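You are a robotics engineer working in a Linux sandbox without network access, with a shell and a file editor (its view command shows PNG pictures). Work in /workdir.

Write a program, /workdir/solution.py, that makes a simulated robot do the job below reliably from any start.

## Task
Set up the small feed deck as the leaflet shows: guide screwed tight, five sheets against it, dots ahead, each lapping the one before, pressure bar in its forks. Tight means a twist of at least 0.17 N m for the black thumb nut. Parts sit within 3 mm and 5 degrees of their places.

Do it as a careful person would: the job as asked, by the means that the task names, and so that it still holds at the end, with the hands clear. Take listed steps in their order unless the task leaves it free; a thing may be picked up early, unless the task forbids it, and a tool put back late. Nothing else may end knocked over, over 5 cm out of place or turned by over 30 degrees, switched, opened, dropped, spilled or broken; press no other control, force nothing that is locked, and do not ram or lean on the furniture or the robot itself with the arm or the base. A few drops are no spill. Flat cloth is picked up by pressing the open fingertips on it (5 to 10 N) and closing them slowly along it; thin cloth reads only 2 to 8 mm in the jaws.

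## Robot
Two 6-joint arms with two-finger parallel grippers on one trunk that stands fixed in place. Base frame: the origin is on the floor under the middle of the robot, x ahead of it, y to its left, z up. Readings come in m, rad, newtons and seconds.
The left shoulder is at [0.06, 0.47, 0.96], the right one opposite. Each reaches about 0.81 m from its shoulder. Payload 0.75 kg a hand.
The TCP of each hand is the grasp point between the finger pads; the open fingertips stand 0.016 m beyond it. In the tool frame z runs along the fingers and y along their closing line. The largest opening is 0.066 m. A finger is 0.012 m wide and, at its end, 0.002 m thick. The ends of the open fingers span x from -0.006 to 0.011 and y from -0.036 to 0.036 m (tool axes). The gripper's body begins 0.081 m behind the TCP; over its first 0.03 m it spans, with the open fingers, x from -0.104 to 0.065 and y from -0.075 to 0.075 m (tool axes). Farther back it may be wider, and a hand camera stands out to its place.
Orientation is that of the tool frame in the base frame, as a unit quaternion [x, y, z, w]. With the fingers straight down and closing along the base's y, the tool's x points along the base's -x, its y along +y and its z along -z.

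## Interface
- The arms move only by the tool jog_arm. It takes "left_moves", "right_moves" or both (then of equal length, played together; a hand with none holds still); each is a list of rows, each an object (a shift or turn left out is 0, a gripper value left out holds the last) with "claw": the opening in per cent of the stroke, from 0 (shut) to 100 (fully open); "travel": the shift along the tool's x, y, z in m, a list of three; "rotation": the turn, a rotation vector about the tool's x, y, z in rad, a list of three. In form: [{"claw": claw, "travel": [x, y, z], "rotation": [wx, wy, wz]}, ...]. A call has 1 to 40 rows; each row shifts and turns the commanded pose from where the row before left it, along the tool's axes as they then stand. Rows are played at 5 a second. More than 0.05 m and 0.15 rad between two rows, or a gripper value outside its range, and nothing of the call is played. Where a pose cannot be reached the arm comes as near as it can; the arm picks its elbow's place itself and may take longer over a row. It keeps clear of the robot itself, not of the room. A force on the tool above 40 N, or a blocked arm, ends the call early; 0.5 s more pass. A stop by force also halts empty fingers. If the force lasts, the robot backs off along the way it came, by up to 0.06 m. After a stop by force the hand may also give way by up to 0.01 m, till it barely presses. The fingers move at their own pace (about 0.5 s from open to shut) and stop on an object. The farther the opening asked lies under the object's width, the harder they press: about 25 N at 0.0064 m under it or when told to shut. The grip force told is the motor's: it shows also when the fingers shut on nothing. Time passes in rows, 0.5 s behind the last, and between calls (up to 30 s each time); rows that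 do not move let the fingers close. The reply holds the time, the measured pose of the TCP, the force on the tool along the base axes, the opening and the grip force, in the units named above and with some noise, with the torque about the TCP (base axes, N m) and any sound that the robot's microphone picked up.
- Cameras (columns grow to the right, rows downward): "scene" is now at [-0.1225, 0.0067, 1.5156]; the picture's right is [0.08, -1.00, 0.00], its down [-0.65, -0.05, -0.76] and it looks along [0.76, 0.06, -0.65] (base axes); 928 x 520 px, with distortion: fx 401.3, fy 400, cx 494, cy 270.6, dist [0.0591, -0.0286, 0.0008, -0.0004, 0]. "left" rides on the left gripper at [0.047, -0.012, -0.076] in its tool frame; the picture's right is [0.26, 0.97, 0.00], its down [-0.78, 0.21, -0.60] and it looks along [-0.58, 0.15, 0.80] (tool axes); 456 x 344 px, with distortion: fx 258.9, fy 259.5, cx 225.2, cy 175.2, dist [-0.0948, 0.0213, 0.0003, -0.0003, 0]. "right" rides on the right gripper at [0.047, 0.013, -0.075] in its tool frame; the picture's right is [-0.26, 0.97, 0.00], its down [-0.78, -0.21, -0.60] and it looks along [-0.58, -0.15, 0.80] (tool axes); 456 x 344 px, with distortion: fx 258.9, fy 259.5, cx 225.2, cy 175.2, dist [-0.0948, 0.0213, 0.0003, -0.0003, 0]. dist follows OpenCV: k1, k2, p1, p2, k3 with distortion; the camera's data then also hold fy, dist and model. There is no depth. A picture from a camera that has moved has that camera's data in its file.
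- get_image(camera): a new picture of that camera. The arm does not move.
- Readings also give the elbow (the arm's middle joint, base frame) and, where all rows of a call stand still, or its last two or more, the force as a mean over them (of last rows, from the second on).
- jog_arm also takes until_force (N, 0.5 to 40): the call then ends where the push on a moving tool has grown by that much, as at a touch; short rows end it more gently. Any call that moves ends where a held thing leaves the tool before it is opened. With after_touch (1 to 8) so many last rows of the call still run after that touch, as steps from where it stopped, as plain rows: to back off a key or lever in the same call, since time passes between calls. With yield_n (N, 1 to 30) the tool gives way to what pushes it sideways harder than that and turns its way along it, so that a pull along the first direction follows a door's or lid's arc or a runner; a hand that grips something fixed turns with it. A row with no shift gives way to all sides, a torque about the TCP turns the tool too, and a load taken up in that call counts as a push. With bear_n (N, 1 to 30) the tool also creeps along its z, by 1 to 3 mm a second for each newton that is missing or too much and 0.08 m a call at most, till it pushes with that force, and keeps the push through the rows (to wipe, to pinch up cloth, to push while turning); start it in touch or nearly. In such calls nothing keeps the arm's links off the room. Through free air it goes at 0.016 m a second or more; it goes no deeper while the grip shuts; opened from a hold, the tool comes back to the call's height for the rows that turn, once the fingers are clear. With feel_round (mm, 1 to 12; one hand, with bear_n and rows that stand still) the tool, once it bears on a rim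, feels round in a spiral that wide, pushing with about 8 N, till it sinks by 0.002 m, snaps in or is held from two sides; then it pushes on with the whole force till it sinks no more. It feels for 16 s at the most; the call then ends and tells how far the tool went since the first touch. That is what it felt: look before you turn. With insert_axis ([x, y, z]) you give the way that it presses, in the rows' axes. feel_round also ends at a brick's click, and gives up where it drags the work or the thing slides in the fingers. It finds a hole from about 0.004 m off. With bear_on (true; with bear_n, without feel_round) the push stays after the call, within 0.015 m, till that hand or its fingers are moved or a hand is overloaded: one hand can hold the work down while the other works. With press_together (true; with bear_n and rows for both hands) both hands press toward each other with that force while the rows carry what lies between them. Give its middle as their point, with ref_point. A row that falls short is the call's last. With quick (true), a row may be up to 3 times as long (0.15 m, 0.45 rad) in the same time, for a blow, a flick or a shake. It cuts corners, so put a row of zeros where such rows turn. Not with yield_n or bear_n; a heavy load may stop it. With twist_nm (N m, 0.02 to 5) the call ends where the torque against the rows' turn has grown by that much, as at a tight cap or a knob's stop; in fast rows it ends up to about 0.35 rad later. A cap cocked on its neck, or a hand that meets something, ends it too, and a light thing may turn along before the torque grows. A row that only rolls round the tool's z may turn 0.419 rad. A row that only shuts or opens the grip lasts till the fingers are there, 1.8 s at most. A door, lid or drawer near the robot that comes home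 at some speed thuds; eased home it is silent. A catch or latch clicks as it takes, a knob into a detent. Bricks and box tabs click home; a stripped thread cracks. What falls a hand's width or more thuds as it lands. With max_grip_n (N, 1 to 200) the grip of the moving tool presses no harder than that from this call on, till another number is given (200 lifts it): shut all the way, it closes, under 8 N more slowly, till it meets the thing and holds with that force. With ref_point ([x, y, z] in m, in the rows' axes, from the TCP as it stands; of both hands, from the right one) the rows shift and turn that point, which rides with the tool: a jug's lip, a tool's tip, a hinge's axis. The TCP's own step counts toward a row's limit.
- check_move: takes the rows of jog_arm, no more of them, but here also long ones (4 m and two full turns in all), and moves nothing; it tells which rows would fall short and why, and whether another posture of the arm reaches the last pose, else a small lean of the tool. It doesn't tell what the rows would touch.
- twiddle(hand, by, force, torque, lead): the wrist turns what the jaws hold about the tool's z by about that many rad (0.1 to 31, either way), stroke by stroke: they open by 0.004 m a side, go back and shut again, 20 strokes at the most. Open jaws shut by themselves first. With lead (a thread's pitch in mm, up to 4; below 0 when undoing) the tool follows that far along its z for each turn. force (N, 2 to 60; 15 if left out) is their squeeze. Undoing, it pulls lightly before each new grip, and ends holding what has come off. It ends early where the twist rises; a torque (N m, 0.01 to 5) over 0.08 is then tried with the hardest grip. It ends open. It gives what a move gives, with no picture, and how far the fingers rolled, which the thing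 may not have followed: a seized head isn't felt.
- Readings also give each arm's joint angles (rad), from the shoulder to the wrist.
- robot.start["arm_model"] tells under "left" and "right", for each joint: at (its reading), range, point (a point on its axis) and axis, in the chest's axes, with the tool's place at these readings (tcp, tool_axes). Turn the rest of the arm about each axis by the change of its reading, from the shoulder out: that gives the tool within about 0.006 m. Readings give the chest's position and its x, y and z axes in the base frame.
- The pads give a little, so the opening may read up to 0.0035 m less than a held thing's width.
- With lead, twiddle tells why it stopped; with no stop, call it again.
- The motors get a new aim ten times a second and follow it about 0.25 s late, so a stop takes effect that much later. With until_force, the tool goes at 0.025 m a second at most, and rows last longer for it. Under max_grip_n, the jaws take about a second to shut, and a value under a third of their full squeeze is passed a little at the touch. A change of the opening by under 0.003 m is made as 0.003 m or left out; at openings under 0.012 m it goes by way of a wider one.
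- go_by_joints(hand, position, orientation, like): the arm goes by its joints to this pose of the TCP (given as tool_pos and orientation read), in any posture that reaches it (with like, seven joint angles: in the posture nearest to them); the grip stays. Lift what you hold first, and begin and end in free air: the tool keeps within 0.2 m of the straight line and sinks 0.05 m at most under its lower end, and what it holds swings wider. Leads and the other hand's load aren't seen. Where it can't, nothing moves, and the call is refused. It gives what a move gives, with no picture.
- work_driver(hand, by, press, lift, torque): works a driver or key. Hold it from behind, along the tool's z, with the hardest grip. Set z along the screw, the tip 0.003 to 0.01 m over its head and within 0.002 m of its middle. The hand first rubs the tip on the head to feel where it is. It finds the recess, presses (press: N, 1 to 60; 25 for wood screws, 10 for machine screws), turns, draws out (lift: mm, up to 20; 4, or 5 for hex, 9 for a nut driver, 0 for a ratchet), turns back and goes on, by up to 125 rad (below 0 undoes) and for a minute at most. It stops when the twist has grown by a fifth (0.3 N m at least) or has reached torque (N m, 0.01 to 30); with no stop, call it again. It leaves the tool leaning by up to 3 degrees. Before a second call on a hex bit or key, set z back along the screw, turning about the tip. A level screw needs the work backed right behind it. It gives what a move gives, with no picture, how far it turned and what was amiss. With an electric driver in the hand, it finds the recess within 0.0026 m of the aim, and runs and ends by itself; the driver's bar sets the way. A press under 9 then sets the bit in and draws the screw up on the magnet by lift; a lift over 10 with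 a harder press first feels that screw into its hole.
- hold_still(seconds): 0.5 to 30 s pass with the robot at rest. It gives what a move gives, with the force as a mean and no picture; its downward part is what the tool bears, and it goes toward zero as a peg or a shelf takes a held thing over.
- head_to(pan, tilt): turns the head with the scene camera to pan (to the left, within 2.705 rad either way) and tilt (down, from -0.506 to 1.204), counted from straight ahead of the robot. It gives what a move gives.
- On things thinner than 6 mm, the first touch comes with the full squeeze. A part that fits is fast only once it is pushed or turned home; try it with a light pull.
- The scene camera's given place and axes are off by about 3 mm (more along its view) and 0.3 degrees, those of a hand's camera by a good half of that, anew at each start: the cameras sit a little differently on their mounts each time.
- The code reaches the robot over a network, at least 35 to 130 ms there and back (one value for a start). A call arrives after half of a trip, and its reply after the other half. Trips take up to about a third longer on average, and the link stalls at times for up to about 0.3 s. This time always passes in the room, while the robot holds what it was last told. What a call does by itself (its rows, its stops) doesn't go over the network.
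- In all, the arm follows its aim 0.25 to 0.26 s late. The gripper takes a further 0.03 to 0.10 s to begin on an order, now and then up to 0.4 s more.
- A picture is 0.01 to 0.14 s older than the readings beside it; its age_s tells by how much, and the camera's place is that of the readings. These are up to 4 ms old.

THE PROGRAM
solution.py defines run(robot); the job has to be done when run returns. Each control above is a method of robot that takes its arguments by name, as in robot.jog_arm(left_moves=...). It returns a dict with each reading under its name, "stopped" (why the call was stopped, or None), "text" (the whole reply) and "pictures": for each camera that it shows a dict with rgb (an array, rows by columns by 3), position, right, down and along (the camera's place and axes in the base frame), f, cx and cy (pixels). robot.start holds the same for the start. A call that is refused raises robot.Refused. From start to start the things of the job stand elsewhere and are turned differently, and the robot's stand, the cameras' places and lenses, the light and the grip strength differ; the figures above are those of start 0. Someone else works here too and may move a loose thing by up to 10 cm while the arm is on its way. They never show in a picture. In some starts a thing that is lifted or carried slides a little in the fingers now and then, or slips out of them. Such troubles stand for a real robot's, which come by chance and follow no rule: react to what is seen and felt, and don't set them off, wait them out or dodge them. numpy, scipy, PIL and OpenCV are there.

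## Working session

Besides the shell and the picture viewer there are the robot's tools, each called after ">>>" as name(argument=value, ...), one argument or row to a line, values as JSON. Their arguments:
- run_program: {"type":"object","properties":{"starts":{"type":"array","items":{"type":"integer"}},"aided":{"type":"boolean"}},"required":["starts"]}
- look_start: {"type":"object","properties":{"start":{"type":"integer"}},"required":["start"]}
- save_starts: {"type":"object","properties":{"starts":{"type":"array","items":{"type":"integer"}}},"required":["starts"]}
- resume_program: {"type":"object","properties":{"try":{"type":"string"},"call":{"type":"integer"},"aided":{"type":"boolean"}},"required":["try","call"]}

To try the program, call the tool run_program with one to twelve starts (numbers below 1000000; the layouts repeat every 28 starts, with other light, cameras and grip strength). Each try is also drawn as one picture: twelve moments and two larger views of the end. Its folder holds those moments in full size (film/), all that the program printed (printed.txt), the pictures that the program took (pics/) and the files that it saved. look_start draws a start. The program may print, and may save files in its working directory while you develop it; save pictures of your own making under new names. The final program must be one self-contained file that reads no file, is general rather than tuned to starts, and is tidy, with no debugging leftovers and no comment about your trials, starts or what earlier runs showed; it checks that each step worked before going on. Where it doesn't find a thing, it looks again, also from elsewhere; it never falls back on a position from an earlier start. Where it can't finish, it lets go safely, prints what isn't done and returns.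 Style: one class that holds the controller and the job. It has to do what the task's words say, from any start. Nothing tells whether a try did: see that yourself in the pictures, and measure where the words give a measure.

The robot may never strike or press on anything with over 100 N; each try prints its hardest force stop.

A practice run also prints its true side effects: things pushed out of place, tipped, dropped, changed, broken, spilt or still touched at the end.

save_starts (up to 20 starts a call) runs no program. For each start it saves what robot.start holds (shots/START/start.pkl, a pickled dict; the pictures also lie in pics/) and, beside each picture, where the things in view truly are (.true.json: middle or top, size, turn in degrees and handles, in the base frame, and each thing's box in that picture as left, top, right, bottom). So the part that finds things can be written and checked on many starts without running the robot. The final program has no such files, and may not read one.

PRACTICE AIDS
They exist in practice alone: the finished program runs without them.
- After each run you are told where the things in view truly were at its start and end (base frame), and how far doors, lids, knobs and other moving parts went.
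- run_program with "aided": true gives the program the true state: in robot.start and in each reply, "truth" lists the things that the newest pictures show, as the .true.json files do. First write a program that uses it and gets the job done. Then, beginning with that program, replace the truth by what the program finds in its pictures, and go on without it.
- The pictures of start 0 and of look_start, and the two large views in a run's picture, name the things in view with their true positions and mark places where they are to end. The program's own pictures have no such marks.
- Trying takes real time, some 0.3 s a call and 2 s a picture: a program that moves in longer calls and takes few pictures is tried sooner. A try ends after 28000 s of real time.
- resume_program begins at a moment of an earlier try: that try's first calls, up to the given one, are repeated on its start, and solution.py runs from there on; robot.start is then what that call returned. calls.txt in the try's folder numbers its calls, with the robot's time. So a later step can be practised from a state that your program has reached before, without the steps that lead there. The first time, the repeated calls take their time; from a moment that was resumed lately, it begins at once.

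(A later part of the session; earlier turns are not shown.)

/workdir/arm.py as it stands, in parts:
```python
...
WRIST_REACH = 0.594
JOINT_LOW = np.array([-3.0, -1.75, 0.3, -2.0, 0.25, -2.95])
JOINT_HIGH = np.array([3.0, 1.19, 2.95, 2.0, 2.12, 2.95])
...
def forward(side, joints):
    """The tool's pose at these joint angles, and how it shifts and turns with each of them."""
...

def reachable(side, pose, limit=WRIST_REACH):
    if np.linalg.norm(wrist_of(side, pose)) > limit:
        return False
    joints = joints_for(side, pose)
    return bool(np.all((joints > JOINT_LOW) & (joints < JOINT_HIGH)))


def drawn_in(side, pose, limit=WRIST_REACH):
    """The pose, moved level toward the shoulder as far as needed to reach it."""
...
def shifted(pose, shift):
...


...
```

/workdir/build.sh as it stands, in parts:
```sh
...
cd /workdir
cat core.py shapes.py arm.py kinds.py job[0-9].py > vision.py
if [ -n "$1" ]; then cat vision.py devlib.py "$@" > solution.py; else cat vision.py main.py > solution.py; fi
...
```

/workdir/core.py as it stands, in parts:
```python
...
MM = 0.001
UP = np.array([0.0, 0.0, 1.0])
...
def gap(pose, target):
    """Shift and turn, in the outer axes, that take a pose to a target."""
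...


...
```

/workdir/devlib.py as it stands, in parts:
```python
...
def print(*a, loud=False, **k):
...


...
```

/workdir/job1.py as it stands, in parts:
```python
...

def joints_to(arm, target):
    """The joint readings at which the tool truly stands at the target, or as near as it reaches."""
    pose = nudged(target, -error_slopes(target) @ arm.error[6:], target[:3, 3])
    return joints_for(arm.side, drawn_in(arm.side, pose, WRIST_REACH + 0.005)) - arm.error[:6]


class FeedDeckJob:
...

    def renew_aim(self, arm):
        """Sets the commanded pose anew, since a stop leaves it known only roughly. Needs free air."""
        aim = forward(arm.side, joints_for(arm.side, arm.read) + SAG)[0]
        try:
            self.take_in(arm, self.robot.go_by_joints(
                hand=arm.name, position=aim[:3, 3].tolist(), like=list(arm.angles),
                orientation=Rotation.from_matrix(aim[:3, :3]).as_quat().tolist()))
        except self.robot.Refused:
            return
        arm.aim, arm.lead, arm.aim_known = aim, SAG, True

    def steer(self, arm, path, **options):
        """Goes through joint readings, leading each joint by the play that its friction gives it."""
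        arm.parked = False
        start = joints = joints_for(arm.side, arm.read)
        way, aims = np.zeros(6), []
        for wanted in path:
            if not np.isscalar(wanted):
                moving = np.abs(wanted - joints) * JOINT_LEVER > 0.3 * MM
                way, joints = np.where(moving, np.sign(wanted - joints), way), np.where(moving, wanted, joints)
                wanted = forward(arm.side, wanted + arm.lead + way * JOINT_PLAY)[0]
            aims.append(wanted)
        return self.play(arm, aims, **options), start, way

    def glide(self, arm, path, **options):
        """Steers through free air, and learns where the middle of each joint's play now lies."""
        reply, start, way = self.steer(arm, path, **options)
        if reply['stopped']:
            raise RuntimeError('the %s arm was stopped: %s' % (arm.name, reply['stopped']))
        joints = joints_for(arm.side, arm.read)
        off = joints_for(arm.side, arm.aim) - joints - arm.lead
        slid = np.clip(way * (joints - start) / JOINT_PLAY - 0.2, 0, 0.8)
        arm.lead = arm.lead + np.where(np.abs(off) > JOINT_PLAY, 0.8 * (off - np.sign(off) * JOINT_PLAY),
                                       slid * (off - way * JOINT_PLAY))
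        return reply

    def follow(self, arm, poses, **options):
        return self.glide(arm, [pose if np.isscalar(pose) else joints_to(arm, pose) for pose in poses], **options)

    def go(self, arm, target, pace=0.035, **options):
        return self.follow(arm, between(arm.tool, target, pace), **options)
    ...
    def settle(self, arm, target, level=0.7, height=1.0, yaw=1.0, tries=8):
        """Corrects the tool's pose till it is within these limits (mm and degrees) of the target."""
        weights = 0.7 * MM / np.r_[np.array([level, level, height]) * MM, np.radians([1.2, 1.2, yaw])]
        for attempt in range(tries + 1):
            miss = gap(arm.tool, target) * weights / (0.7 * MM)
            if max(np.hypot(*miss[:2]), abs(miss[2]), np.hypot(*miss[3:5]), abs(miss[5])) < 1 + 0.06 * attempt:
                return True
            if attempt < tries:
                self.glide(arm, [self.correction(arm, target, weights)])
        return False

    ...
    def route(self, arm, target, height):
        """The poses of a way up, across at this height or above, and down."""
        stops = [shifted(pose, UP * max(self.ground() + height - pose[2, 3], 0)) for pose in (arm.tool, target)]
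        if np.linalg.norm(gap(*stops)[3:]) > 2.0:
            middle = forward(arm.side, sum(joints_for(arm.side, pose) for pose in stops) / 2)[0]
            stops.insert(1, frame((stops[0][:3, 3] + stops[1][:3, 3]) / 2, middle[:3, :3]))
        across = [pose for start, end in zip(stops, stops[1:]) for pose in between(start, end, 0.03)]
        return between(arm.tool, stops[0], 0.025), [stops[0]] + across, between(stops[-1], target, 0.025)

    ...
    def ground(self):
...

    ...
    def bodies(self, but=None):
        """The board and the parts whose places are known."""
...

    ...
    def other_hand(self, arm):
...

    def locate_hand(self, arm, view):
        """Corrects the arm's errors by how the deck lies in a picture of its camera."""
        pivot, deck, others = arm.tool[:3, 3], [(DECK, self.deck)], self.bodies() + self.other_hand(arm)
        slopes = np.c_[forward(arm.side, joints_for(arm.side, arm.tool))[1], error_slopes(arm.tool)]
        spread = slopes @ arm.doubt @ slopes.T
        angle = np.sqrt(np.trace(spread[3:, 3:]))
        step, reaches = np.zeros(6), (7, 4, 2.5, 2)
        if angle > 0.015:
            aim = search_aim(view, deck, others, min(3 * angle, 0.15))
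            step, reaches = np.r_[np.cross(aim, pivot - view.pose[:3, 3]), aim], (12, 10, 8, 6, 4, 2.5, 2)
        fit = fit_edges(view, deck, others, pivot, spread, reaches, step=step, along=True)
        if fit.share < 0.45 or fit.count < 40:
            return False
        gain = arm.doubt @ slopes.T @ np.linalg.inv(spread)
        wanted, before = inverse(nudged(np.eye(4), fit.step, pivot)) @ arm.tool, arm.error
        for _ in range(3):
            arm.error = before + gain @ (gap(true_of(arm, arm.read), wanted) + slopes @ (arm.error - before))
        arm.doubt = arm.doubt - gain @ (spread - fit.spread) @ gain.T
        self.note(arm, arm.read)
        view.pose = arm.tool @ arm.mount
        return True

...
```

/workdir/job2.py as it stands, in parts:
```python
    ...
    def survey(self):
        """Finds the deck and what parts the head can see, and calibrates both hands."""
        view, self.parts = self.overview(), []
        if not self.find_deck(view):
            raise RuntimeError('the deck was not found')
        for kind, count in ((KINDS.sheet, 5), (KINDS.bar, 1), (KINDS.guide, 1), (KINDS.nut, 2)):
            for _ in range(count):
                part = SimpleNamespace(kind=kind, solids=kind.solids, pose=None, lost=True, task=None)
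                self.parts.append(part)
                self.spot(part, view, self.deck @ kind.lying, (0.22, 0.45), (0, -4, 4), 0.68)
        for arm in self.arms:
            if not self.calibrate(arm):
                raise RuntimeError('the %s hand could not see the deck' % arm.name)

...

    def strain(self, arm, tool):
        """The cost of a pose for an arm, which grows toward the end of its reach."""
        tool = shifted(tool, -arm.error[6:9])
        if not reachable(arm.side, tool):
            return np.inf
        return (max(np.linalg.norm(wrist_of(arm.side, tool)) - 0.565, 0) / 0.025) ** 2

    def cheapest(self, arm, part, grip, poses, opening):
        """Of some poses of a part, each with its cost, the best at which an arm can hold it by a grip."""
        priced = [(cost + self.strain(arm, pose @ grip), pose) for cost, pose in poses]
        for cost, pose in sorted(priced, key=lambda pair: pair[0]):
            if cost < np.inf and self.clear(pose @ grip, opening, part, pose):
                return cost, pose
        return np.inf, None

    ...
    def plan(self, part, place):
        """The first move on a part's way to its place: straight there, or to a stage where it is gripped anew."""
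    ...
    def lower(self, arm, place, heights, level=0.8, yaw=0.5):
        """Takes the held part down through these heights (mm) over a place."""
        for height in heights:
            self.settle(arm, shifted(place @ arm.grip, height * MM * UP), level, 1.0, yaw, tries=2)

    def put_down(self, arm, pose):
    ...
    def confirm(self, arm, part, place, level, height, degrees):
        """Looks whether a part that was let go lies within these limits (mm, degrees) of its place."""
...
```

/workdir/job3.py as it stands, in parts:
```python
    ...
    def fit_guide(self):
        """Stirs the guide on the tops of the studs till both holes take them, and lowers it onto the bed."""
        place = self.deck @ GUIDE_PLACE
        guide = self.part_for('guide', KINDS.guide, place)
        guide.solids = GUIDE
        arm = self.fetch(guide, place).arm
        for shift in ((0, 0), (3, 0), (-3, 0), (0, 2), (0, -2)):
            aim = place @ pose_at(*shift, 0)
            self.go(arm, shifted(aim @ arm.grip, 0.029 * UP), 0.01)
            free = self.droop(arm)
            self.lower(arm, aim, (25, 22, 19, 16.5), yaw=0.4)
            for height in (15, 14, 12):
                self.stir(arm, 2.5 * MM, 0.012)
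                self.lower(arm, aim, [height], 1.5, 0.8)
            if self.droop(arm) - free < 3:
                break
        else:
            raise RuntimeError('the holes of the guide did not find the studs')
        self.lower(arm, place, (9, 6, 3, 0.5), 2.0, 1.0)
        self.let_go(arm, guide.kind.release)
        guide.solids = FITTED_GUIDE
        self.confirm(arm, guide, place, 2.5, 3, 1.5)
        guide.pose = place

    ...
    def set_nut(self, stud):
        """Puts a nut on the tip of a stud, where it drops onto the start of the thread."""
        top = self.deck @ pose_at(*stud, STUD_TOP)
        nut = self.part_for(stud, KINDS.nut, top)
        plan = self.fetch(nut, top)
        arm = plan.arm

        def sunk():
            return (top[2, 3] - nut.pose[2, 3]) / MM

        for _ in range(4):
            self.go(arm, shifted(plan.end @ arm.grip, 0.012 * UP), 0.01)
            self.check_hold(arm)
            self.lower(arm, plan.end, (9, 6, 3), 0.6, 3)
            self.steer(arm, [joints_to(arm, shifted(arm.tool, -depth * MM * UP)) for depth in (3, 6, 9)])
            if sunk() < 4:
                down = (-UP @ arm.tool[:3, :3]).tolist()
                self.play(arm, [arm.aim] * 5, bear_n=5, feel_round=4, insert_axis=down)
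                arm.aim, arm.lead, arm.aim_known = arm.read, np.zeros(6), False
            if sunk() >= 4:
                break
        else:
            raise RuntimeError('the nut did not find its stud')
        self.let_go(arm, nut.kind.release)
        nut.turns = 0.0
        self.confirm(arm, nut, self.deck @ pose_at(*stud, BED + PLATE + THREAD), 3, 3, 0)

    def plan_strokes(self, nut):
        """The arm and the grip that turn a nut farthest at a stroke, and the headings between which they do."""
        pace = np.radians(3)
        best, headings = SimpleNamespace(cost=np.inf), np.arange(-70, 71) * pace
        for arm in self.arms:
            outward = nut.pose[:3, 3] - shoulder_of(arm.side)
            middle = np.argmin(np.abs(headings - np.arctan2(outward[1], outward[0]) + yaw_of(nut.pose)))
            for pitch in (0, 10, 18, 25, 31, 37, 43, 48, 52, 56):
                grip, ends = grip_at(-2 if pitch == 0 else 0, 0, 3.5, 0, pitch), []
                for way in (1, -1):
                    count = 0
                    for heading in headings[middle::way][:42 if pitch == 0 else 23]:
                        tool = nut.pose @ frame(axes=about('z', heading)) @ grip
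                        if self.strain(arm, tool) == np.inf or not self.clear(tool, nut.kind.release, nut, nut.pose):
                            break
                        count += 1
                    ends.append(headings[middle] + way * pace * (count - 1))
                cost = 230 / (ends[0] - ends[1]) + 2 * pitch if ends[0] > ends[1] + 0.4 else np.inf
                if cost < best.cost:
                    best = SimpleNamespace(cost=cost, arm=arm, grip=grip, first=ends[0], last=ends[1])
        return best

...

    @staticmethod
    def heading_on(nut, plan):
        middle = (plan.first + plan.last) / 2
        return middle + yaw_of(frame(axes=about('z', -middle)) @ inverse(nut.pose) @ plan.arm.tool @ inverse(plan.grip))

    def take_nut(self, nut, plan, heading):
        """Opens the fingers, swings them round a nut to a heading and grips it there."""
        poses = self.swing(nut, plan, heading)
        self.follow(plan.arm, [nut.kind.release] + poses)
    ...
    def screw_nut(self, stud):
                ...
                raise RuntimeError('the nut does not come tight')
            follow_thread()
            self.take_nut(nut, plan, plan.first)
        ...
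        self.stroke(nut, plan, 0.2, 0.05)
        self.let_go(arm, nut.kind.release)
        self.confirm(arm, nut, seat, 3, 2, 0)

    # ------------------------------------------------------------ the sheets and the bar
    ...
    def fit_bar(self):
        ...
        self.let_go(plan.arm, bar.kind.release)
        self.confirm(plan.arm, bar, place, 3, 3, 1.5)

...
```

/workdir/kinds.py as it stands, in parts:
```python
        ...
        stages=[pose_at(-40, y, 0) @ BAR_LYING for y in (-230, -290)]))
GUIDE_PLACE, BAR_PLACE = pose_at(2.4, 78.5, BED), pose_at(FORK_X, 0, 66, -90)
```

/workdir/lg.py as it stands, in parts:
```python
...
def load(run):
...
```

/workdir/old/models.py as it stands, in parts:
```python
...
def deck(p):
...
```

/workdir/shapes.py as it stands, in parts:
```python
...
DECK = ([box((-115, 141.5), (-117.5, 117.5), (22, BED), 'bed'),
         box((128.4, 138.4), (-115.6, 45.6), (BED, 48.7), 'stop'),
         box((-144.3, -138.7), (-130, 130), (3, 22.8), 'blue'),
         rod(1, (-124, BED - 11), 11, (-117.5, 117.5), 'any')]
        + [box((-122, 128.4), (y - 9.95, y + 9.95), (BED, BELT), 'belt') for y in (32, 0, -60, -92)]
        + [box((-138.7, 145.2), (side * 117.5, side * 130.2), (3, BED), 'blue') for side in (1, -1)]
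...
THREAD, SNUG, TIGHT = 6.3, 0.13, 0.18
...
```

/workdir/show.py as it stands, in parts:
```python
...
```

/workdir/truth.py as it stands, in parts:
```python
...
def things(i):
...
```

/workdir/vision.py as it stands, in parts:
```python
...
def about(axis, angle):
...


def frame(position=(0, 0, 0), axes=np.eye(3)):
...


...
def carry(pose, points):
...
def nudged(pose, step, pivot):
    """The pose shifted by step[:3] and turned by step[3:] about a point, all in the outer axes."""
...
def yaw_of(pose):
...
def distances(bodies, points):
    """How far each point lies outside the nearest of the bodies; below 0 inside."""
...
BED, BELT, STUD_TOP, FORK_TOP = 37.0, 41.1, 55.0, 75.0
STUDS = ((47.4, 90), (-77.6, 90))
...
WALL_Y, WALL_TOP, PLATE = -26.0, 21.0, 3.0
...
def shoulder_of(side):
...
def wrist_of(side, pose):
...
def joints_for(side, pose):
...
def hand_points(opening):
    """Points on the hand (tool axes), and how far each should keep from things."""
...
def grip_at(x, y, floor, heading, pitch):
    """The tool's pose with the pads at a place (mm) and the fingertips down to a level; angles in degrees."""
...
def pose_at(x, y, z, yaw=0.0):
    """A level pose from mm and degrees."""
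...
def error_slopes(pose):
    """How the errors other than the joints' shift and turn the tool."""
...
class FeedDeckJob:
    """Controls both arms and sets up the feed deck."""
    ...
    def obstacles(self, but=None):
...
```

```bash
cd /workdir && cat > p4.py <<'E'
import pickle,sys
from vision import *
np.set_printoptions(suppress=True,precision=1,linewidth=200)
c,s=pickle.load(open(sys.argv[1],'rb'))
job=FeedDeckJob.__new__(FeedDeckJob); vars(job).update(s)
nut=[p for p in job.parts if p.task==STUDS[0]][0]; nut.pose=job.deck@pose_at(*STUDS[0],BED+PLATE+1)
for arm in job.arms:
    outward = nut.pose[:3, 3] - shoulder_of(arm.side); mid=np.arctan2(outward[1], outward[0]) - yaw_of(nut.pose)
    for pitch in (31,37,43,49,55,61):
        print(arm.name,pitch)
        grip=grip_at(0,0,3.5,0,pitch); R=[];Q=[];C=[];W=[]
        for h in np.radians(np.arange(-50,51,10)):
            tool = nut.pose @ frame(axes=about('z', mid+h)) @ grip
            pose = nudged(tool, -error_slopes(tool) @ arm.error[6:], tool[:3, 3])
            j=joints_for(arm.side,pose)-arm.error[:6]
            R.append(1000*np.linalg.norm(wrist_of(arm.side,pose))); Q.append(j[4])
            pts,m=hand_points(0.034); d=distances(job.obstacles(nut),carry(tool,pts)); k=np.argmin(d-m); C.append(1000*d[k]); W.append((pts[k]*1000).round().astype(int).tolist())
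        print('  reach',np.array(R)); print('  q5   ',np.array(Q).round(2).tolist()); print('  clear',np.array(C),W[2],W[5],W[8])
E
python3 p4.py runs/037_start12/ck_3.pkl; grep -i "deck" runs/037_start12/printed.txt | head; python3 -c "
from truth import things
print([t['centre'] for t in things(12) if 'deck' in t['name']])"
```

```text
left 31
  reach [688.1 673.5 661.4 652.2 646.4 644.2 645.8 651.1 659.8 671.5 685.8]
  q5    [1.37, 1.29, 1.22, 1.16, 1.13, 1.11, 1.13, 1.16, 1.21, 1.28, 1.36]
  clear [4.5 4.5 4.5 4.5 4.5 4.5 4.5 4.5 4.5 4.5 4.5] [9, -17, 16] [9, -17, 16] [9, -17, 16]
left 37
  reach [678.4 661.  646.4 635.4 628.4 625.8 627.8 634.1 644.6 658.6 675.7]
  q5    [1.32, 1.22, 1.13, 1.06, 1.01, 0.99, 1.01, 1.05, 1.12, 1.21, 1.31]
  clear [4.5 4.5 4.5 4.5 4.5 4.5 4.5 4.5 4.5 4.5 4.5] [9, -17, 16] [9, -17, 16] [9, -17, 16]
left 43
  reach [669.9 649.9 633.  620.2 612.1 609.1 611.3 618.7 630.9 647.2 666.9]
  q5    [1.27, 1.15, 1.04, 0.95, 0.89, 0.86, 0.88, 0.94, 1.03, 1.14, 1.26]
  clear [4.5 4.5 4.5 4.5 4.5 4.5 4.5 4.5 4.5 4.5 5.2] [9, -17, 16] [9, -17, 16] [9, -17, 16]
left 49
  reach [662.9 640.4 621.4 606.9 597.7 594.3 596.8 605.3 619.  637.4 659.5]
  q5    [1.23, 1.09, 0.96, 0.85, 0.61, 0.53, 0.59, 0.79, 0.95, 1.08, 1.22]
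  clear [4.5 4.5 4.5 4.5 4.5 4.5 4.5 4.5 4.5 4.5 3.4] [9, -17, 16] [9, -17, 16] [9, -17, 16]
left 55
  reach [657.4 632.7 611.8 595.8 585.6 581.8 584.6 594.  609.2 629.5 653.8]
  q5    [1.2, 1.04, 0.89, 0.61, 0.41, 0.31, 0.39, 0.58, 0.87, 1.03, 1.18]
  clear [4.5 4.5 4.5 4.5 4.5 4.5 4.5 4.5 4.5 3.9 1. ] [9, -17, 16] [9, -17, 16] [9, -17, 16]
left 61
  reach [653.7 627.  604.4 587.1 576.  571.8 575.  585.1 601.7 623.6 649.8]
  q5    [1.18, 1.01, 0.79, 0.52, 0.3, 0.12, 0.27, 0.49, 0.74, 0.98, 1.16]
  clear [4.5 4.5 4.5 4.5 4.5 4.5 5.5 2.5 2.5 0.  2.3] [9, -17, 16] [9, -17, 16] [65, -30, -81]
right 31
  reach [658.6 644.3 632.5 623.7 618.3 616.6 618.7 624.5 633.6 645.8 660.4]
  q5    [1.29, 1.21, 1.14, 1.09, 1.05, 1.04, 1.05, 1.09, 1.15, 1.22, 1.3]
  clear [4.5 4.5 4.5 4.5 6.  5.9 4.5 4.5 4.5 4.5 4.5] [9, -17, 16] [15, -28, -10] [9, -17, 16]
right 37
  reach [648.6 631.4 617.2 606.6 600.1 598.1 600.6 607.6 618.6 633.2 650.6]
  q5    [1.24, 1.14, 1.05, 0.98, 0.79, 0.75, 0.8, 0.98, 1.06, 1.15, 1.25]
  clear [4.5 4.5 4.5 4.5 3.9 3.8 4.  4.7 4.5 4.5 4.5] [9, -17, 16] [15, -28, -10] [9, -17, 16]
right 43
  reach [639.8 620.  603.5 591.2 583.6 581.2 584.2 592.3 605.2 622.1 642.2]
  q5    [1.19, 1.07, 0.88, 0.66, 0.54, 0.5, 0.55, 0.68, 0.93, 1.08, 1.2]
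  clear [4.5 4.5 5.  2.7 1.7 1.6 1.7 2.6 5.  6.4 4.5] [15, -28, -10] [15, -28, -10] [15, -28, -10]
right 49
  reach [632.5 610.2 591.6 577.7 569.1 566.4 569.7 579.  593.5 612.6 635.2]
  q5    [1.15, 1.01, 0.7, 0.5, 0.35, 0.29, 0.36, 0.52, 0.73, 1.02, 1.16]
  clear [ 4.5  6.6  3.3  1.9  0.2 -0.4  0.1  1.6  3.2  3.2  6. ] [16, -31, -18] [15, -28, -10] [16, -31, -18]
right 55
  reach [626.9 602.4 581.8 566.3 556.8 553.8 557.5 567.8 583.9 604.9 629.8]
  q5    [1.11, 0.89, 0.62, 0.4, 0.21, 0.1, 0.23, 0.42, 0.64, 0.94, 1.13]
  clear [ 8.1  3.7  0.7  0.3  0.1 -0.6 -0.1  0.5  0.8 -0.1  3.7] [16, -31, -18] [15, -28, -10] [16, -17, -18]
right 61
  reach [622.9 596.5 574.3 557.5 547.1 543.9 548.  559.1 576.6 599.3 626.1]
  q5    [1.09, 0.83, 0.59, 0.38, 0.19, 0.07, 0.21, 0.4, 0.61, 0.86, 1.11]
  clear [ 2.5  2.5  1.5  0.2  1.4  1.4  1.4  1.4  1.4 -1.1  2.4] [65, -30, -81] [65, -30, -81] [65, 10, -81]
[[0.575, -0.1, 0.774]]
```

```bash
cd /workdir && grep -n "####\|confirm\|Setback" runs/037_start16/trace.txt runs/037_start3/trace.txt runs/037_start21/trace.txt | cut -c1-260 | sed 's/runs.037_start//; s/.trace.txt//'; grep -n "stroke " runs/037_start16/trace.txt | tail -8 | cut -c1-200
```

```text
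16:1:#### step 0 finding the deck and the parts
16:68:#### step 1 the guide on its studs
16:84:Setback: the guide slipped out of the fingers.
16:186:  [125-127] confirm guide [ 2.01 78.19 36.87 -0.07  0.09 -0.64] est [491.41 128.85 770.52] true [([0.494, 0.13, 0.782], -89.0, 0)]
16:188:#### step 2 the far nut on its stud
16:259:  [174-176] confirm nut [46.46 90.06 46.06 -0.01  0.05 -0.  ] est [535.54 141.84 779.71] true [([0.538, 0.143, 0.788], -68.0, 0)]
16:261:#### step 3 the far nut tight
16:296:  [231-233] confirm nut [46.87 89.71 40.18 -0.02  0.01  0.  ] est [535.96 141.5  773.84] true [([0.538, 0.143, 0.782], -69.0, 0)]
16:298:#### step 4 the near nut on its stud
16:340:  [269-271] confirm nut [-78.04  88.57  46.17   0.02  -0.03  -0.  ] est [411.12 137.2  779.83] true [([0.413, 0.14, 0.788], 37.0, 0)]
16:342:#### step 5 the near nut tight
16:375:  [327-329] confirm nut [-77.6   90.19  40.22   0.01  -0.     0.  ] est [411.52 138.83 773.88] true [([0.413, 0.139, 0.782], 26.0, 0)]
16:377:#### step 6 sheet 1
16:427:  [361-363] confirm raised the sheet lies 2.7 mm off its place
16:428:Setback: the sheet lies 2.7 mm off its place.
16:432:Setback: no hand can take the sheet to its place.
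16:440:Setback: the sheet was not found.
16:447:Setback: the sheet was not found.
16:454:Setback: the sheet was not found.
3:1:#### step 0 finding the deck and the parts
3:68:#### step 1 the guide on its studs
3:132:  [67-69] confirm guide [ 2.28 79.15 37.01 -0.24  0.07  0.  ] est [529.63 -68.97 769.22] true [([0.53, -0.071, 0.782], -90.0, 0)]
3:134:#### step 2 the far nut on its stud
3:174:  [90-92] confirm nut [46.91 89.72 45.94 -0.03  0.03 -0.  ] est [574.26 -58.38 778.16] true [([0.574, -0.06, 0.788], -150.0, 0)]
3:176:#### step 3 the far nut tight
3:229:  [212-214] confirm nut [45.23 89.48 40.19  0.05 -0.15  0.  ] est [572.57 -58.62 772.41] true [([0.574, -0.06, 0.782], -159.0, 0)]
3:231:#### step 4 the near nut on its stud
3:271:  [241-243] confirm nut [-77.81  90.15  46.09   0.    -0.01  -0.  ] est [449.54 -58.01 778.31] true [([0.449, -0.06, 0.788], 179.0, 0)]
3:273:#### step 5 the near nut tight
3:306:  [299-301] confirm nut [-77.8   90.32  40.19  -0.     0.     0.  ] est [449.54 -57.84 772.41] true [([0.449, -0.06, 0.782], 176.0, 0)]
3:308:#### step 6 sheet 1
3:388:  [356-358] confirm sheet [100.7  -30.41  41.73  -0.08  -0.08 -89.96] est [ 628.1  -178.48  773.95] true [([0.628, -0.18, 0.778], -90.0, 0)]
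3:390:#### step 7 sheet 2
3:466:  [409-411] confirm sheet [ 56.11 -29.5   44.08   2.66  -2.4  -90.23] est [ 583.5  -177.59  776.3 ] true [([0.583, -0.18, 0.78], -90.0, 3)]
3:468:#### step 8 sheet 3
3:542:  [456-458] confirm sheet [ 10.66 -29.57  43.94   2.69  -2.43 -89.85] est [ 538.06 -177.68  776.16] true [([0.537, -0.18, 0.78], -90.0, 3)]
3:544:#### step 9 sheet 4
3:593:  [488-490] confirm sheet [-35.2  -29.    43.42   2.44  -2.45 -90.08] est [ 492.2  -177.13  775.63] true [([0.492, -0.18, 0.78], -90.0, 3)]
3:595:#### step 10 sheet 5
3:643:  [518-520] confirm sheet [-79.83 -28.99  43.47   2.55  -2.41 -90.15] est [ 447.57 -177.14  775.68] true [([0.447, -0.18, 0.78], -90.0, 3)]
3:645:#### step 11 the pressure bar in its forks
3:698:  [552-554] confirm bar [106.71  -0.35  65.49  -0.55  -0.55 -89.88] est [ 634.1  -148.41  797.71] true [([0.633, -0.15, 0.802], -90.0, 15)]
21:1:#### step 0 finding the deck and the parts
21:68:#### step 1 the guide on its studs
21:162:  [95-97] confirm guide [ 0.44 78.64 37.03  0.06 -0.02 -0.31] est [482.05 143.03 770.76] true [([0.485, 0.136, 0.782], -91.0, 0)]
21:164:#### step 2 the far nut on its stud
21:238:  [147-149] confirm nut [46.74 89.98 46.19  0.02 -0.03  0.  ] est [528.53 153.6  779.92] true [([0.53, 0.146, 0.788], 2.0, 0)]
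21:240:#### step 3 the far nut tight
21:273:  [201-203] confirm nut [47.19 90.28 40.08 -0.03  0.   -0.  ] est [528.98 153.89 773.81] true [([0.53, 0.146, 0.782], -2.0, 0)]
21:275:#### step 4 the near nut on its stud
21:316:  [231-233] confirm nut [-78.68  87.73  46.52   0.14  -0.12   0.  ] est [403.09 153.42 780.25] true [([0.405, 0.148, 0.788], -105.0, 0)]
21:318:#### step 5 the near nut tight
21:351:  [276-278] confirm nut [-77.91  90.22  39.98  -0.01   0.    -0.  ] est [403.91 155.9  773.71] true [([0.405, 0.149, 0.782], -103.0, 0)]
21:353:#### step 6 sheet 1
21:404:  [309-311] confirm sheet [ 97.91 -30.87  41.95   0.07  -0.04 -90.65] est [577.7   31.92 775.68] true [([0.579, 0.024, 0.778], -92.0, 0)]
21:406:#### step 7 sheet 2
21:451:  [336-338] confirm sheet [ 55.08 -31.27  43.37   2.63  -2.42 -89.9 ] est [534.87  32.23 777.1 ] true [([0.536, 0.025, 0.78], -91.0, 3)]
21:453:#### step 8 sheet 3
21:503:  [369-371] confirm raised the sheet is not where it should be
21:504:Setback: the sheet is not where it should be.
21:512:Setback: the sheet was not found.
21:519:Setback: the sheet was not found.
21:526:Setback: the sheet was not found.
21:533:Setback: the sheet was not found.
354:  [296-297] stroke turns 2.73 False [] w 23.8 miss [ 0.85  0.07 -0.26] F [4.4, -3.2, -2.7] T [0.07, 0.04, 0.06]
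356:  [301-302] stroke turns 3.42 False [] w 23.8 miss [ 0.22 -0.04 -0.46] F [5.8, -5.0, -8.8] T [-0.02, 0.06, 0.07]
358:  [305-306] stroke turns 4.10 False [] w 23.3 miss [ 1.1   0.2  -0.07] F [6.6, -6.3, 0.0] T [0.05, 0.07, 0.1]
360:  [310-311] stroke turns 4.78 False [] w 23.2 miss [0.35 0.02 0.19] F [5.9, -5.5, -2.1] T [-0.05, 0.11, 0.08]
362:  [315-316] stroke turns 5.47 False [] w 23.4 miss [-0.14 -0.14 -0.05] F [1.9, -1.3, -4.2] T [-0.02, 0.01, 0.06]
365:  [318-319] stroke turns 6.05 True [] w 23.3 miss [ 0.03 -0.33 -0.52] F [0.8, 0.2, 0.4] T [0.01, -0.02, -0.19]
368:  [323-324] stroke turns 6.09 True [] w 23.2 miss [ 0.46 -0.06  0.2 ] F [0.2, 0.3, 0.6] T [0.06, 0.11, -0.24]
369:  [324-325] stroke turns 6.12 False [] w 23.3 miss [1.02 0.7  0.1 ] F [-1.4, 0.2, 1.0] T [0.1, 0.04, 0.41]
```

```bash
cd /workdir && python3 lg.py 037_start21; python3 lg.py 037_start21 "[39,40,41,45,46,47]" 1.2 3; sed -n 353,404p runs/037_start21/trace.txt | cut -c1-230 | grep -v "held "
```

```text
[(0, 8, 's', 'DDDSSSSSSSSSSSSSSSSSSSSBBBBGGGGNNNNNNNN'), (1, 11, 'l', 'D'), (2, 14, 'l', 'D'), (3, 17, 'l', 'D'), (4, 20, 'l', 'D'), (5, 24, 'r', 'D'), (6, 27, 'r', 'D'), (7, 30, 'r', 'D'), (8, 33, 'r', 'D'), (9, 35, 'r', 'DGG'), (10, 39, 'r', 'G'), (11, 45, 'r', 'DGG'), (12, 57, 'l', 'DGG'), (13, 67, 'l', 'G'), (14, 72, 'l', 'DGG'), (15, 74, 'l', 'G'), (16, 88, 'l', 'G'), (17, 97, 'l', 'DFF'), (18, 100, 'r', 'DNN'), (19, 106, 'r', 'N'), (20, 111, 'r', 'DNN'), (21, 124, 'l', 'DNN'), (22, 131, 'l', 'N'), (23, 135, 'l', 'DNN'), (24, 137, 'l', 'DNN'), (25, 149, 'l', 'DNN'), (26, 153, 'l', 'D'), (27, 203, 'l', 'DNN'), (28, 208, 'r', 'DNN'), (29, 214, 'r', 'N'), (30, 219, 'r', 'DNN'), (31, 221, 'r', 'DNN'), (32, 233, 'r', 'DNN'), (33, 238, 'l', 'D'), (34, 278, 'l', 'DNN'), (35, 282, 'l', 'DSS'),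 (36, 286, 'l', 'S'), (37, 290, 'l', 'DSS'), (38, 297, 'l', 'DSS'), (39, 311, 'l', 'DSS'), (40, 313, 'l', 'DSS'), (41, 318, 'l', 'S'), (42, 323, 'l', 'DSS'), (43, 329, 'l', 'DSS'), (44, 338, 'l', 'DSS'), (45, 340, 'l', 'DSS'), (46, 346, 'l', 'S'), (47, 350, 'l', 'DSS'), (48, 357, 'l', 'DSS'), (49, 371, 'l', 'DS'), (50, 376, 's', 'SSSS'), (51, 378, 's', 'SSSS'), (52, 380, 's', 'SSSS'), (53, 382, 's', 'SSSS'), (54, 384, 's', '')]
#### step 6 sheet 1
  [278-278] plan left cost 2.6 staged False grip [-13.6    0.    15.84   0.   148.     0.  ] end [ 99.37 -29.8   50.14  11.77 -11.77 -89.44]
  [278-281] travel 
      pic 35 left fit DECK share 0.42 n 59 rms 0.29 step [-0.31  0.22 -0.47 -0.02  0.1  -0.12] sd [0.95 0.4  0.53 0.18 0.15 0.09]
      pic 35 left fit SHEET share 1.00 n 378 rms 0.30 step [ 0.15  1.13 -0.16 -0.3   0.27 -0.04] sd [0.31 0.08 0.26 0.47 0.16 0.1 ]
      pic 35 left fit SHEET share 1.00 n 378 rms 0.30 step [-1.83 -0.86 -0.18 -0.31  0.27 -0.04] sd [0.31 0.08 0.26 0.47 0.16 0.1 ]
  [281-282] inspect sheet [-64.89 189.87   9.5    0.02   0.05   1.92] est [418.57 255.32 743.23] true [([0.42, 0.248, 0.746], 1.0, 0)]
  [283-283] settle True [-1.27  0.67  1.84  0.38 -0.05 -0.18]
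  [284-285] settle True [ 0.12  0.84 -0.34  0.06  0.15 -0.  ]
      pic 36 left fit SHEET share 0.90 n 348 rms 0.37 step [ 0.    0.27  0.06 -0.02 -0.09 -0.02] sd [0.12 0.06 0.09 0.23 0.07 0.07]
  [286-286] settle True [-0.12  0.67 -0.05  0.1   0.27 -0.04]
  [278-288] pick 
  [288-289] travel 
      pic 37 left fit DECK share 0.85 n 41 rms 0.32 step [-0.14 -0.46  0.35 -0.02  0.03 -0.03] sd [0.35 0.24 0.33 0.15 0.14 0.14]
      pic 37 left fit SHEET share 0.82 n 276 rms 0.36 step [ 0.53 -0.3   0.   -0.3   0.23  0.1 ] sd [0.08 0.13 0.12 0.07 0.33 0.07]
      pic 37 left fit SHEET share 0.82 n 276 rms 0.36 step [ 0.53 -0.31 -0.   -0.3   0.22  0.1 ] sd [0.08 0.13 0.12 0.07 0.33 0.07]
  [290-292] settle False [ 1.55  2.21 -1.66 -0.26  0.28  0.87]
  [292-294] settle False [ 0.3   1.89 -1.78  0.08 -0.04  0.16]
  [294-296] settle False [ 0.73  1.79 -2.58  0.09 -0.04  0.17]
      pic 38 left fit DECK share 0.60 n 44 rms 0.39 step [ 0.03  0.02  0.31  0.17  0.04 -0.02] sd [0.38 0.22 0.25 0.13 0.13 0.14]
      pic 38 left fit SHEET share 0.81 n 265 rms 0.36 step [ 0.03  0.76  0.12 -4.21  0.31 -1.39] sd [0.08 0.11 0.12 0.09 0.35 0.08]
      pic 38 left fit SHEET share 0.80 n 261 rms 0.36 step [ 0.03  0.74  0.09 -4.24  0.29 -1.39] sd [0.08 0.11 0.12 0.08 0.34 0.08]
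  [297-299] settle False [ 1.39  2.12  0.62 -0.86 -1.04  0.54]
  [299-307] settle False [-1.43 -0.97 -0.93  0.33  0.17 -0.47]
  [307-309] let_go 
      pic 39 left fit DECK share 0.92 n 299 rms 0.38 step [ 0.11  0.23 -0.17  0.09 -0.07 -0.07] sd [0.33 0.24 0.3  0.11 0.12 0.1 ]
      pic 39 left fit SHEET share 0.98 n 320 rms 0.35 step [ 1.34  0.84  0.85  0.02 -0.07 -0.65] sd [0.18 0.31 0.41 0.21 0.43 0.15]
      pic 39 left fit SHEET share 0.98 n 320 rms 0.35 step [-2.4  -1.02  0.85  0.02 -0.07 -0.65] sd [0.18 0.31 0.41 0.21 0.43 0.15]
  [310-311] inspect sheet [ 97.91 -30.87  41.95   0.07  -0.04 -90.65] est [577.7   31.92 775.68] true [([0.579, 0.024, 0.778], -92.0, 0)]
  [309-311] confirm sheet [ 97.91 -30.87  41.95   0.07  -0.04 -90.65] est [577.7   31.92 775.68] true [([0.579, 0.024, 0.778], -92.0, 0)]
```

View /workdir/v/a.png

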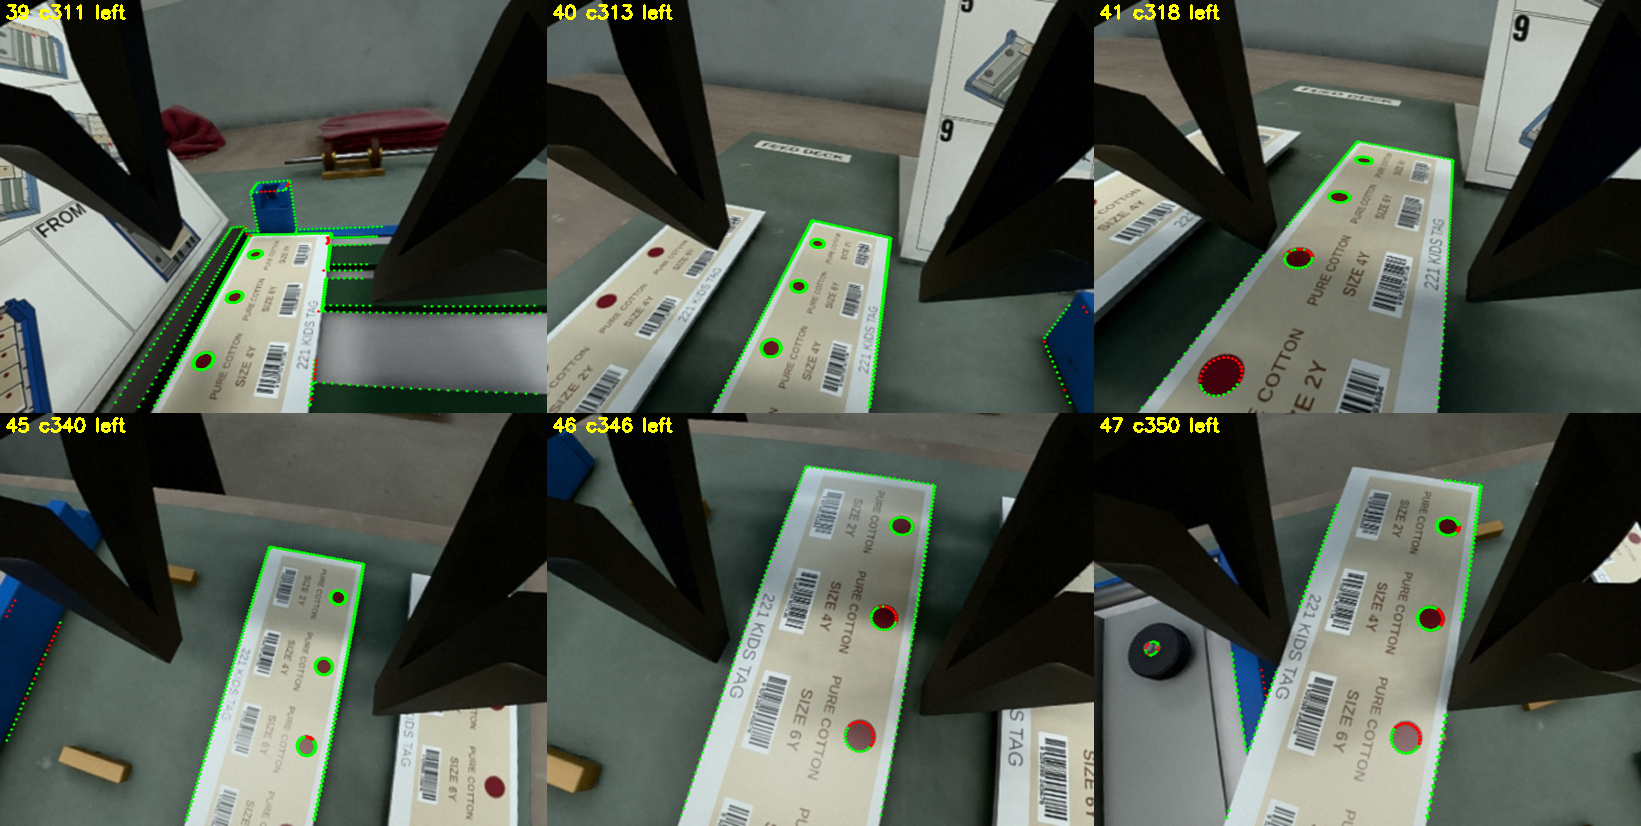

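```bash
cd /workdir && mkdir -p old/v1 && cp core.py shapes.py arm.py kinds.py job?.py full.py old/v1/ && python3 - <<'E'
import re
def sub(f,a,b,n=1):
    s=open(f).read(); assert s.count(a)>=1,(f,a); assert n!=1 or s.count(a)==1,(f,a,s.count(a)); open(f,'w').write(s.replace(a,b))

# ---- exact reach model
sub('arm.py','''def reachable(side, pose, limit=WRIST_REACH):
    if np.linalg.norm(wrist_of(side, pose)) > limit:
        return False
    joints = joints_for(side, pose)
    return bool(np.all((joints > JOINT_LOW) & (joints < JOINT_HIGH)))


def drawn_in(side, pose, limit=WRIST_REACH):''','''def drawn_in(side, pose, limit):''')
sub('job1.py','''def joints_to(arm, target):
    """The joint readings at which the tool truly stands at the target, or as near as it reaches."""
    pose = nudged(target, -error_slopes(target) @ arm.error[6:], target[:3, 3])
    return joints_for(arm.side, drawn_in(arm.side, pose, WRIST_REACH + 0.005)) - arm.error[:6]
''','''def as_mounted(arm, pose):
    return nudged(pose, -error_slopes(pose) @ arm.error[6:], pose[:3, 3])


def joints_to(arm, target):
    """The joint readings at which the tool truly stands at the target, or as near as it reaches."""
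    return joints_for(arm.side, drawn_in(arm.side, as_mounted(arm, target), WRIST_REACH + 0.005)) - arm.error[:6]


def strain(arm, tool):
    """The cost of a pose for an arm, which grows toward the end of its reach."""
    if np.linalg.norm(wrist_of(arm.side, tool)) > WRIST_REACH + 0.04:
        return np.inf
    pose = as_mounted(arm, tool)
    reach, joints = np.linalg.norm(wrist_of(arm.side, pose)), joints_for(arm.side, pose) - arm.error[:6]
    if reach > WRIST_REACH or np.any(joints < JOINT_LOW) or np.any(joints > JOINT_HIGH):
        return np.inf
    return (max(reach - 0.565, 0) / 0.025) ** 2 + max(abs(joints[5]) - 2, 0)
''')
sub('job2.py','''    def strain(self, arm, tool):
        """The cost of a pose for an arm, which grows toward the end of its reach."""
        tool = shifted(tool, -arm.error[6:9])
        if not reachable(arm.side, tool):
            return np.inf
        return (max(np.linalg.norm(wrist_of(arm.side, tool)) - 0.565, 0) / 0.025) ** 2

''','')
sub('job2.py','self.strain(','strain(')
sub('job3.py','self.strain(','strain(')

# ---- routes that respect the wrist's roll, arrival check
sub('job1.py','''        stops = [shifted(pose, UP * max(self.ground() + height - pose[2, 3], 0)) for pose in (arm.tool, target)]
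        if np.linalg.norm(gap(*stops)[3:]) > 2.0:
            middle = forward(arm.side, sum(joints_for(arm.side, pose) for pose in stops) / 2)[0]
            stops.insert(1, frame((stops[0][:3, 3] + stops[1][:3, 3]) / 2, middle[:3, :3]))
''','''        stops = [shifted(pose, UP * max(self.ground() + height - pose[2, 3], 0)) for pose in (arm.tool, target)]
        first, last = (np.r_[pose[:3, 3], joints_to(arm, pose)] for pose in stops)
        stops[1:1] = [frame(stop[:3], forward(arm.side, stop[3:])[0][:3, :3])
                      for stop in np.linspace(first, last, int(abs(last[-1] - first[-1]) / 1.7) + 2)[1:-1]]
''')
sub('job1.py','''        joints = joints_for(arm.side, arm.read)
        off = joints_for(arm.side, arm.aim) - joints - arm.lead
''','''        miss = gap(arm.read, arm.aim)
        if np.linalg.norm(miss[:3]) > 0.06 or np.linalg.norm(miss[3:]) > 0.25:
            self.forget_aim(arm)
            raise RuntimeError('the %s arm did not follow' % arm.name)
        joints = joints_for(arm.side, arm.read)
        off = joints_for(arm.side, arm.aim) - joints - arm.lead
''')
sub('job1.py','''                arm.aim, arm.lead, arm.aim_known = arm.read, np.zeros(6), False
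''','''                self.forget_aim(arm)
''')
sub('job3.py','''                arm.aim, arm.lead, arm.aim_known = arm.read, np.zeros(6), False
''','''                self.forget_aim(arm)
''')
sub('job1.py','''    def renew_aim(self, arm):
        """Sets the commanded pose anew, since a stop leaves it known only roughly. Needs free air."""
''','''    @staticmethod
    def forget_aim(arm):
        """After a stop the commanded pose is about where the tool is, and known only roughly."""
        arm.aim, arm.lead, arm.aim_known = arm.read, np.zeros(6), False

    def renew_aim(self, arm):
        """Sets the commanded pose anew. Needs free air."""
''')
# per-axis limits in settle
sub('job1.py','''        weights = 0.7 * MM / np.r_[np.array([level, level, height]) * MM, np.radians([1.2, 1.2, yaw])]''',
'''        weights = 0.7 * MM / np.r_[np.r_[level * np.ones(2), height] * MM, np.radians([1.2, 1.2, yaw])]''')
sub('job1.py','''        """Corrects the tool's pose till it is within these limits (mm and degrees) of the target."""''',
'''        """Corrects the tool's pose till it is within these limits (mm and degrees); level may be a pair for x and y."""''')

# ---- seated nuts as landmarks
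sub('job1.py','''        pivot, deck, others = arm.tool[:3, 3], [(DECK, self.deck)], self.bodies() + self.other_hand(arm)
''','''        pivot, others = arm.tool[:3, 3], self.bodies() + self.other_hand(arm)
        deck = [(DECK, self.deck)] + [(part.solids, part.pose) for part in self.parts if part.landmark]
''')
sub('job1.py',"if fit.share < 0.45 or fit.count < 40:","if fit.share < 0.45 or fit.count < 30:")
sub('job2.py',"pose=None, lost=True, task=None)","pose=None, lost=True, task=None, landmark=False, upset=False)")
sub('job3.py','''        self.confirm(arm, nut, seat, 3, 2, 0)
''','''        self.confirm(arm, nut, seat, 4.5, 2.5, 0)
        nut.pose, nut.landmark = seat, True
''')
sub('job3.py',"BED + PLATE + THREAD), 3, 3, 0)","BED + PLATE + THREAD), 4.5, 3, 0)")
sub('job3.py',"self.confirm(arm, guide, place, 2.5, 3, 1.5)","self.confirm(arm, guide, place, 4, 3, 1.5)")
sub('job3.py',"self.confirm(plan.arm, bar, place, 3, 3, 1.5)","self.confirm(plan.arm, bar, place, 4, 3, 1.5)")

# ---- strokes with a higher grip
sub('job3.py','''            for pitch in (0, 10, 18, 25, 31, 37, 43, 48, 52, 56):
                grip, ends = grip_at(-2 if pitch == 0 else 0, 0, 3.5, 0, pitch), []
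''','''            for pitch, floor in STROKE_GRIPS:
                grip, ends = grip_at(-2 if pitch == 0 else 0, 0, floor, 0, pitch), []
''')
sub('job3.py',"cost = 230 / (ends[0] - ends[1]) + 2 * pitch if","cost = 230 / (ends[0] - ends[1]) + 2 * pitch + 20 * floor if")
sub('kinds.py','''GUIDE_PLACE, BAR_PLACE''','''STROKE_GRIPS = [(pitch, 3.5) for pitch in (0, 10, 18, 25, 31, 37, 43, 48, 52, 56)] + [(pitch, 6) for pitch in (39, 42, 45, 48)]
GUIDE_PLACE, BAR_PLACE''')

# ---- lowering checks that the part got there
sub('job2.py','''        for height in heights:
            self.settle(arm, shifted(place @ arm.grip, height * MM * UP), level, 1.0, yaw, tries=2)
''','''        lead = arm.lead
        for height in heights:
            target = shifted(place @ arm.grip, height * MM * UP)
            self.settle(arm, target, level, 1.0, yaw, tries=2)
            if np.linalg.norm(gap(arm.tool, target)[:3]) > 4.5 * MM and not self.settle(arm, target, 3, 3, 2, tries=2):
                arm.lead = lead
                raise RuntimeError('the %s is held up on its way down' % arm.held.kind.name)
''')
E
grep -n "def spot" -A 22 job2.py | head -5
```

```text
10:    def spot(self, part, view, pose, span, yaws, least=0.6):
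11-        """Searches a picture for a part about a pose, and takes the best match if it is good enough."""
12-        others = [(DECK, self.deck)] + self.bodies(part)
13-        near = np.linalg.norm(pose[:3, 3] - view.pose[:3, 3]) < 0.5
14-        ground, taken = (others, ()) if max(span) < 0.03 else (others[1:2], [(DECK_BLOCK, self.deck)] + others[2:])
```

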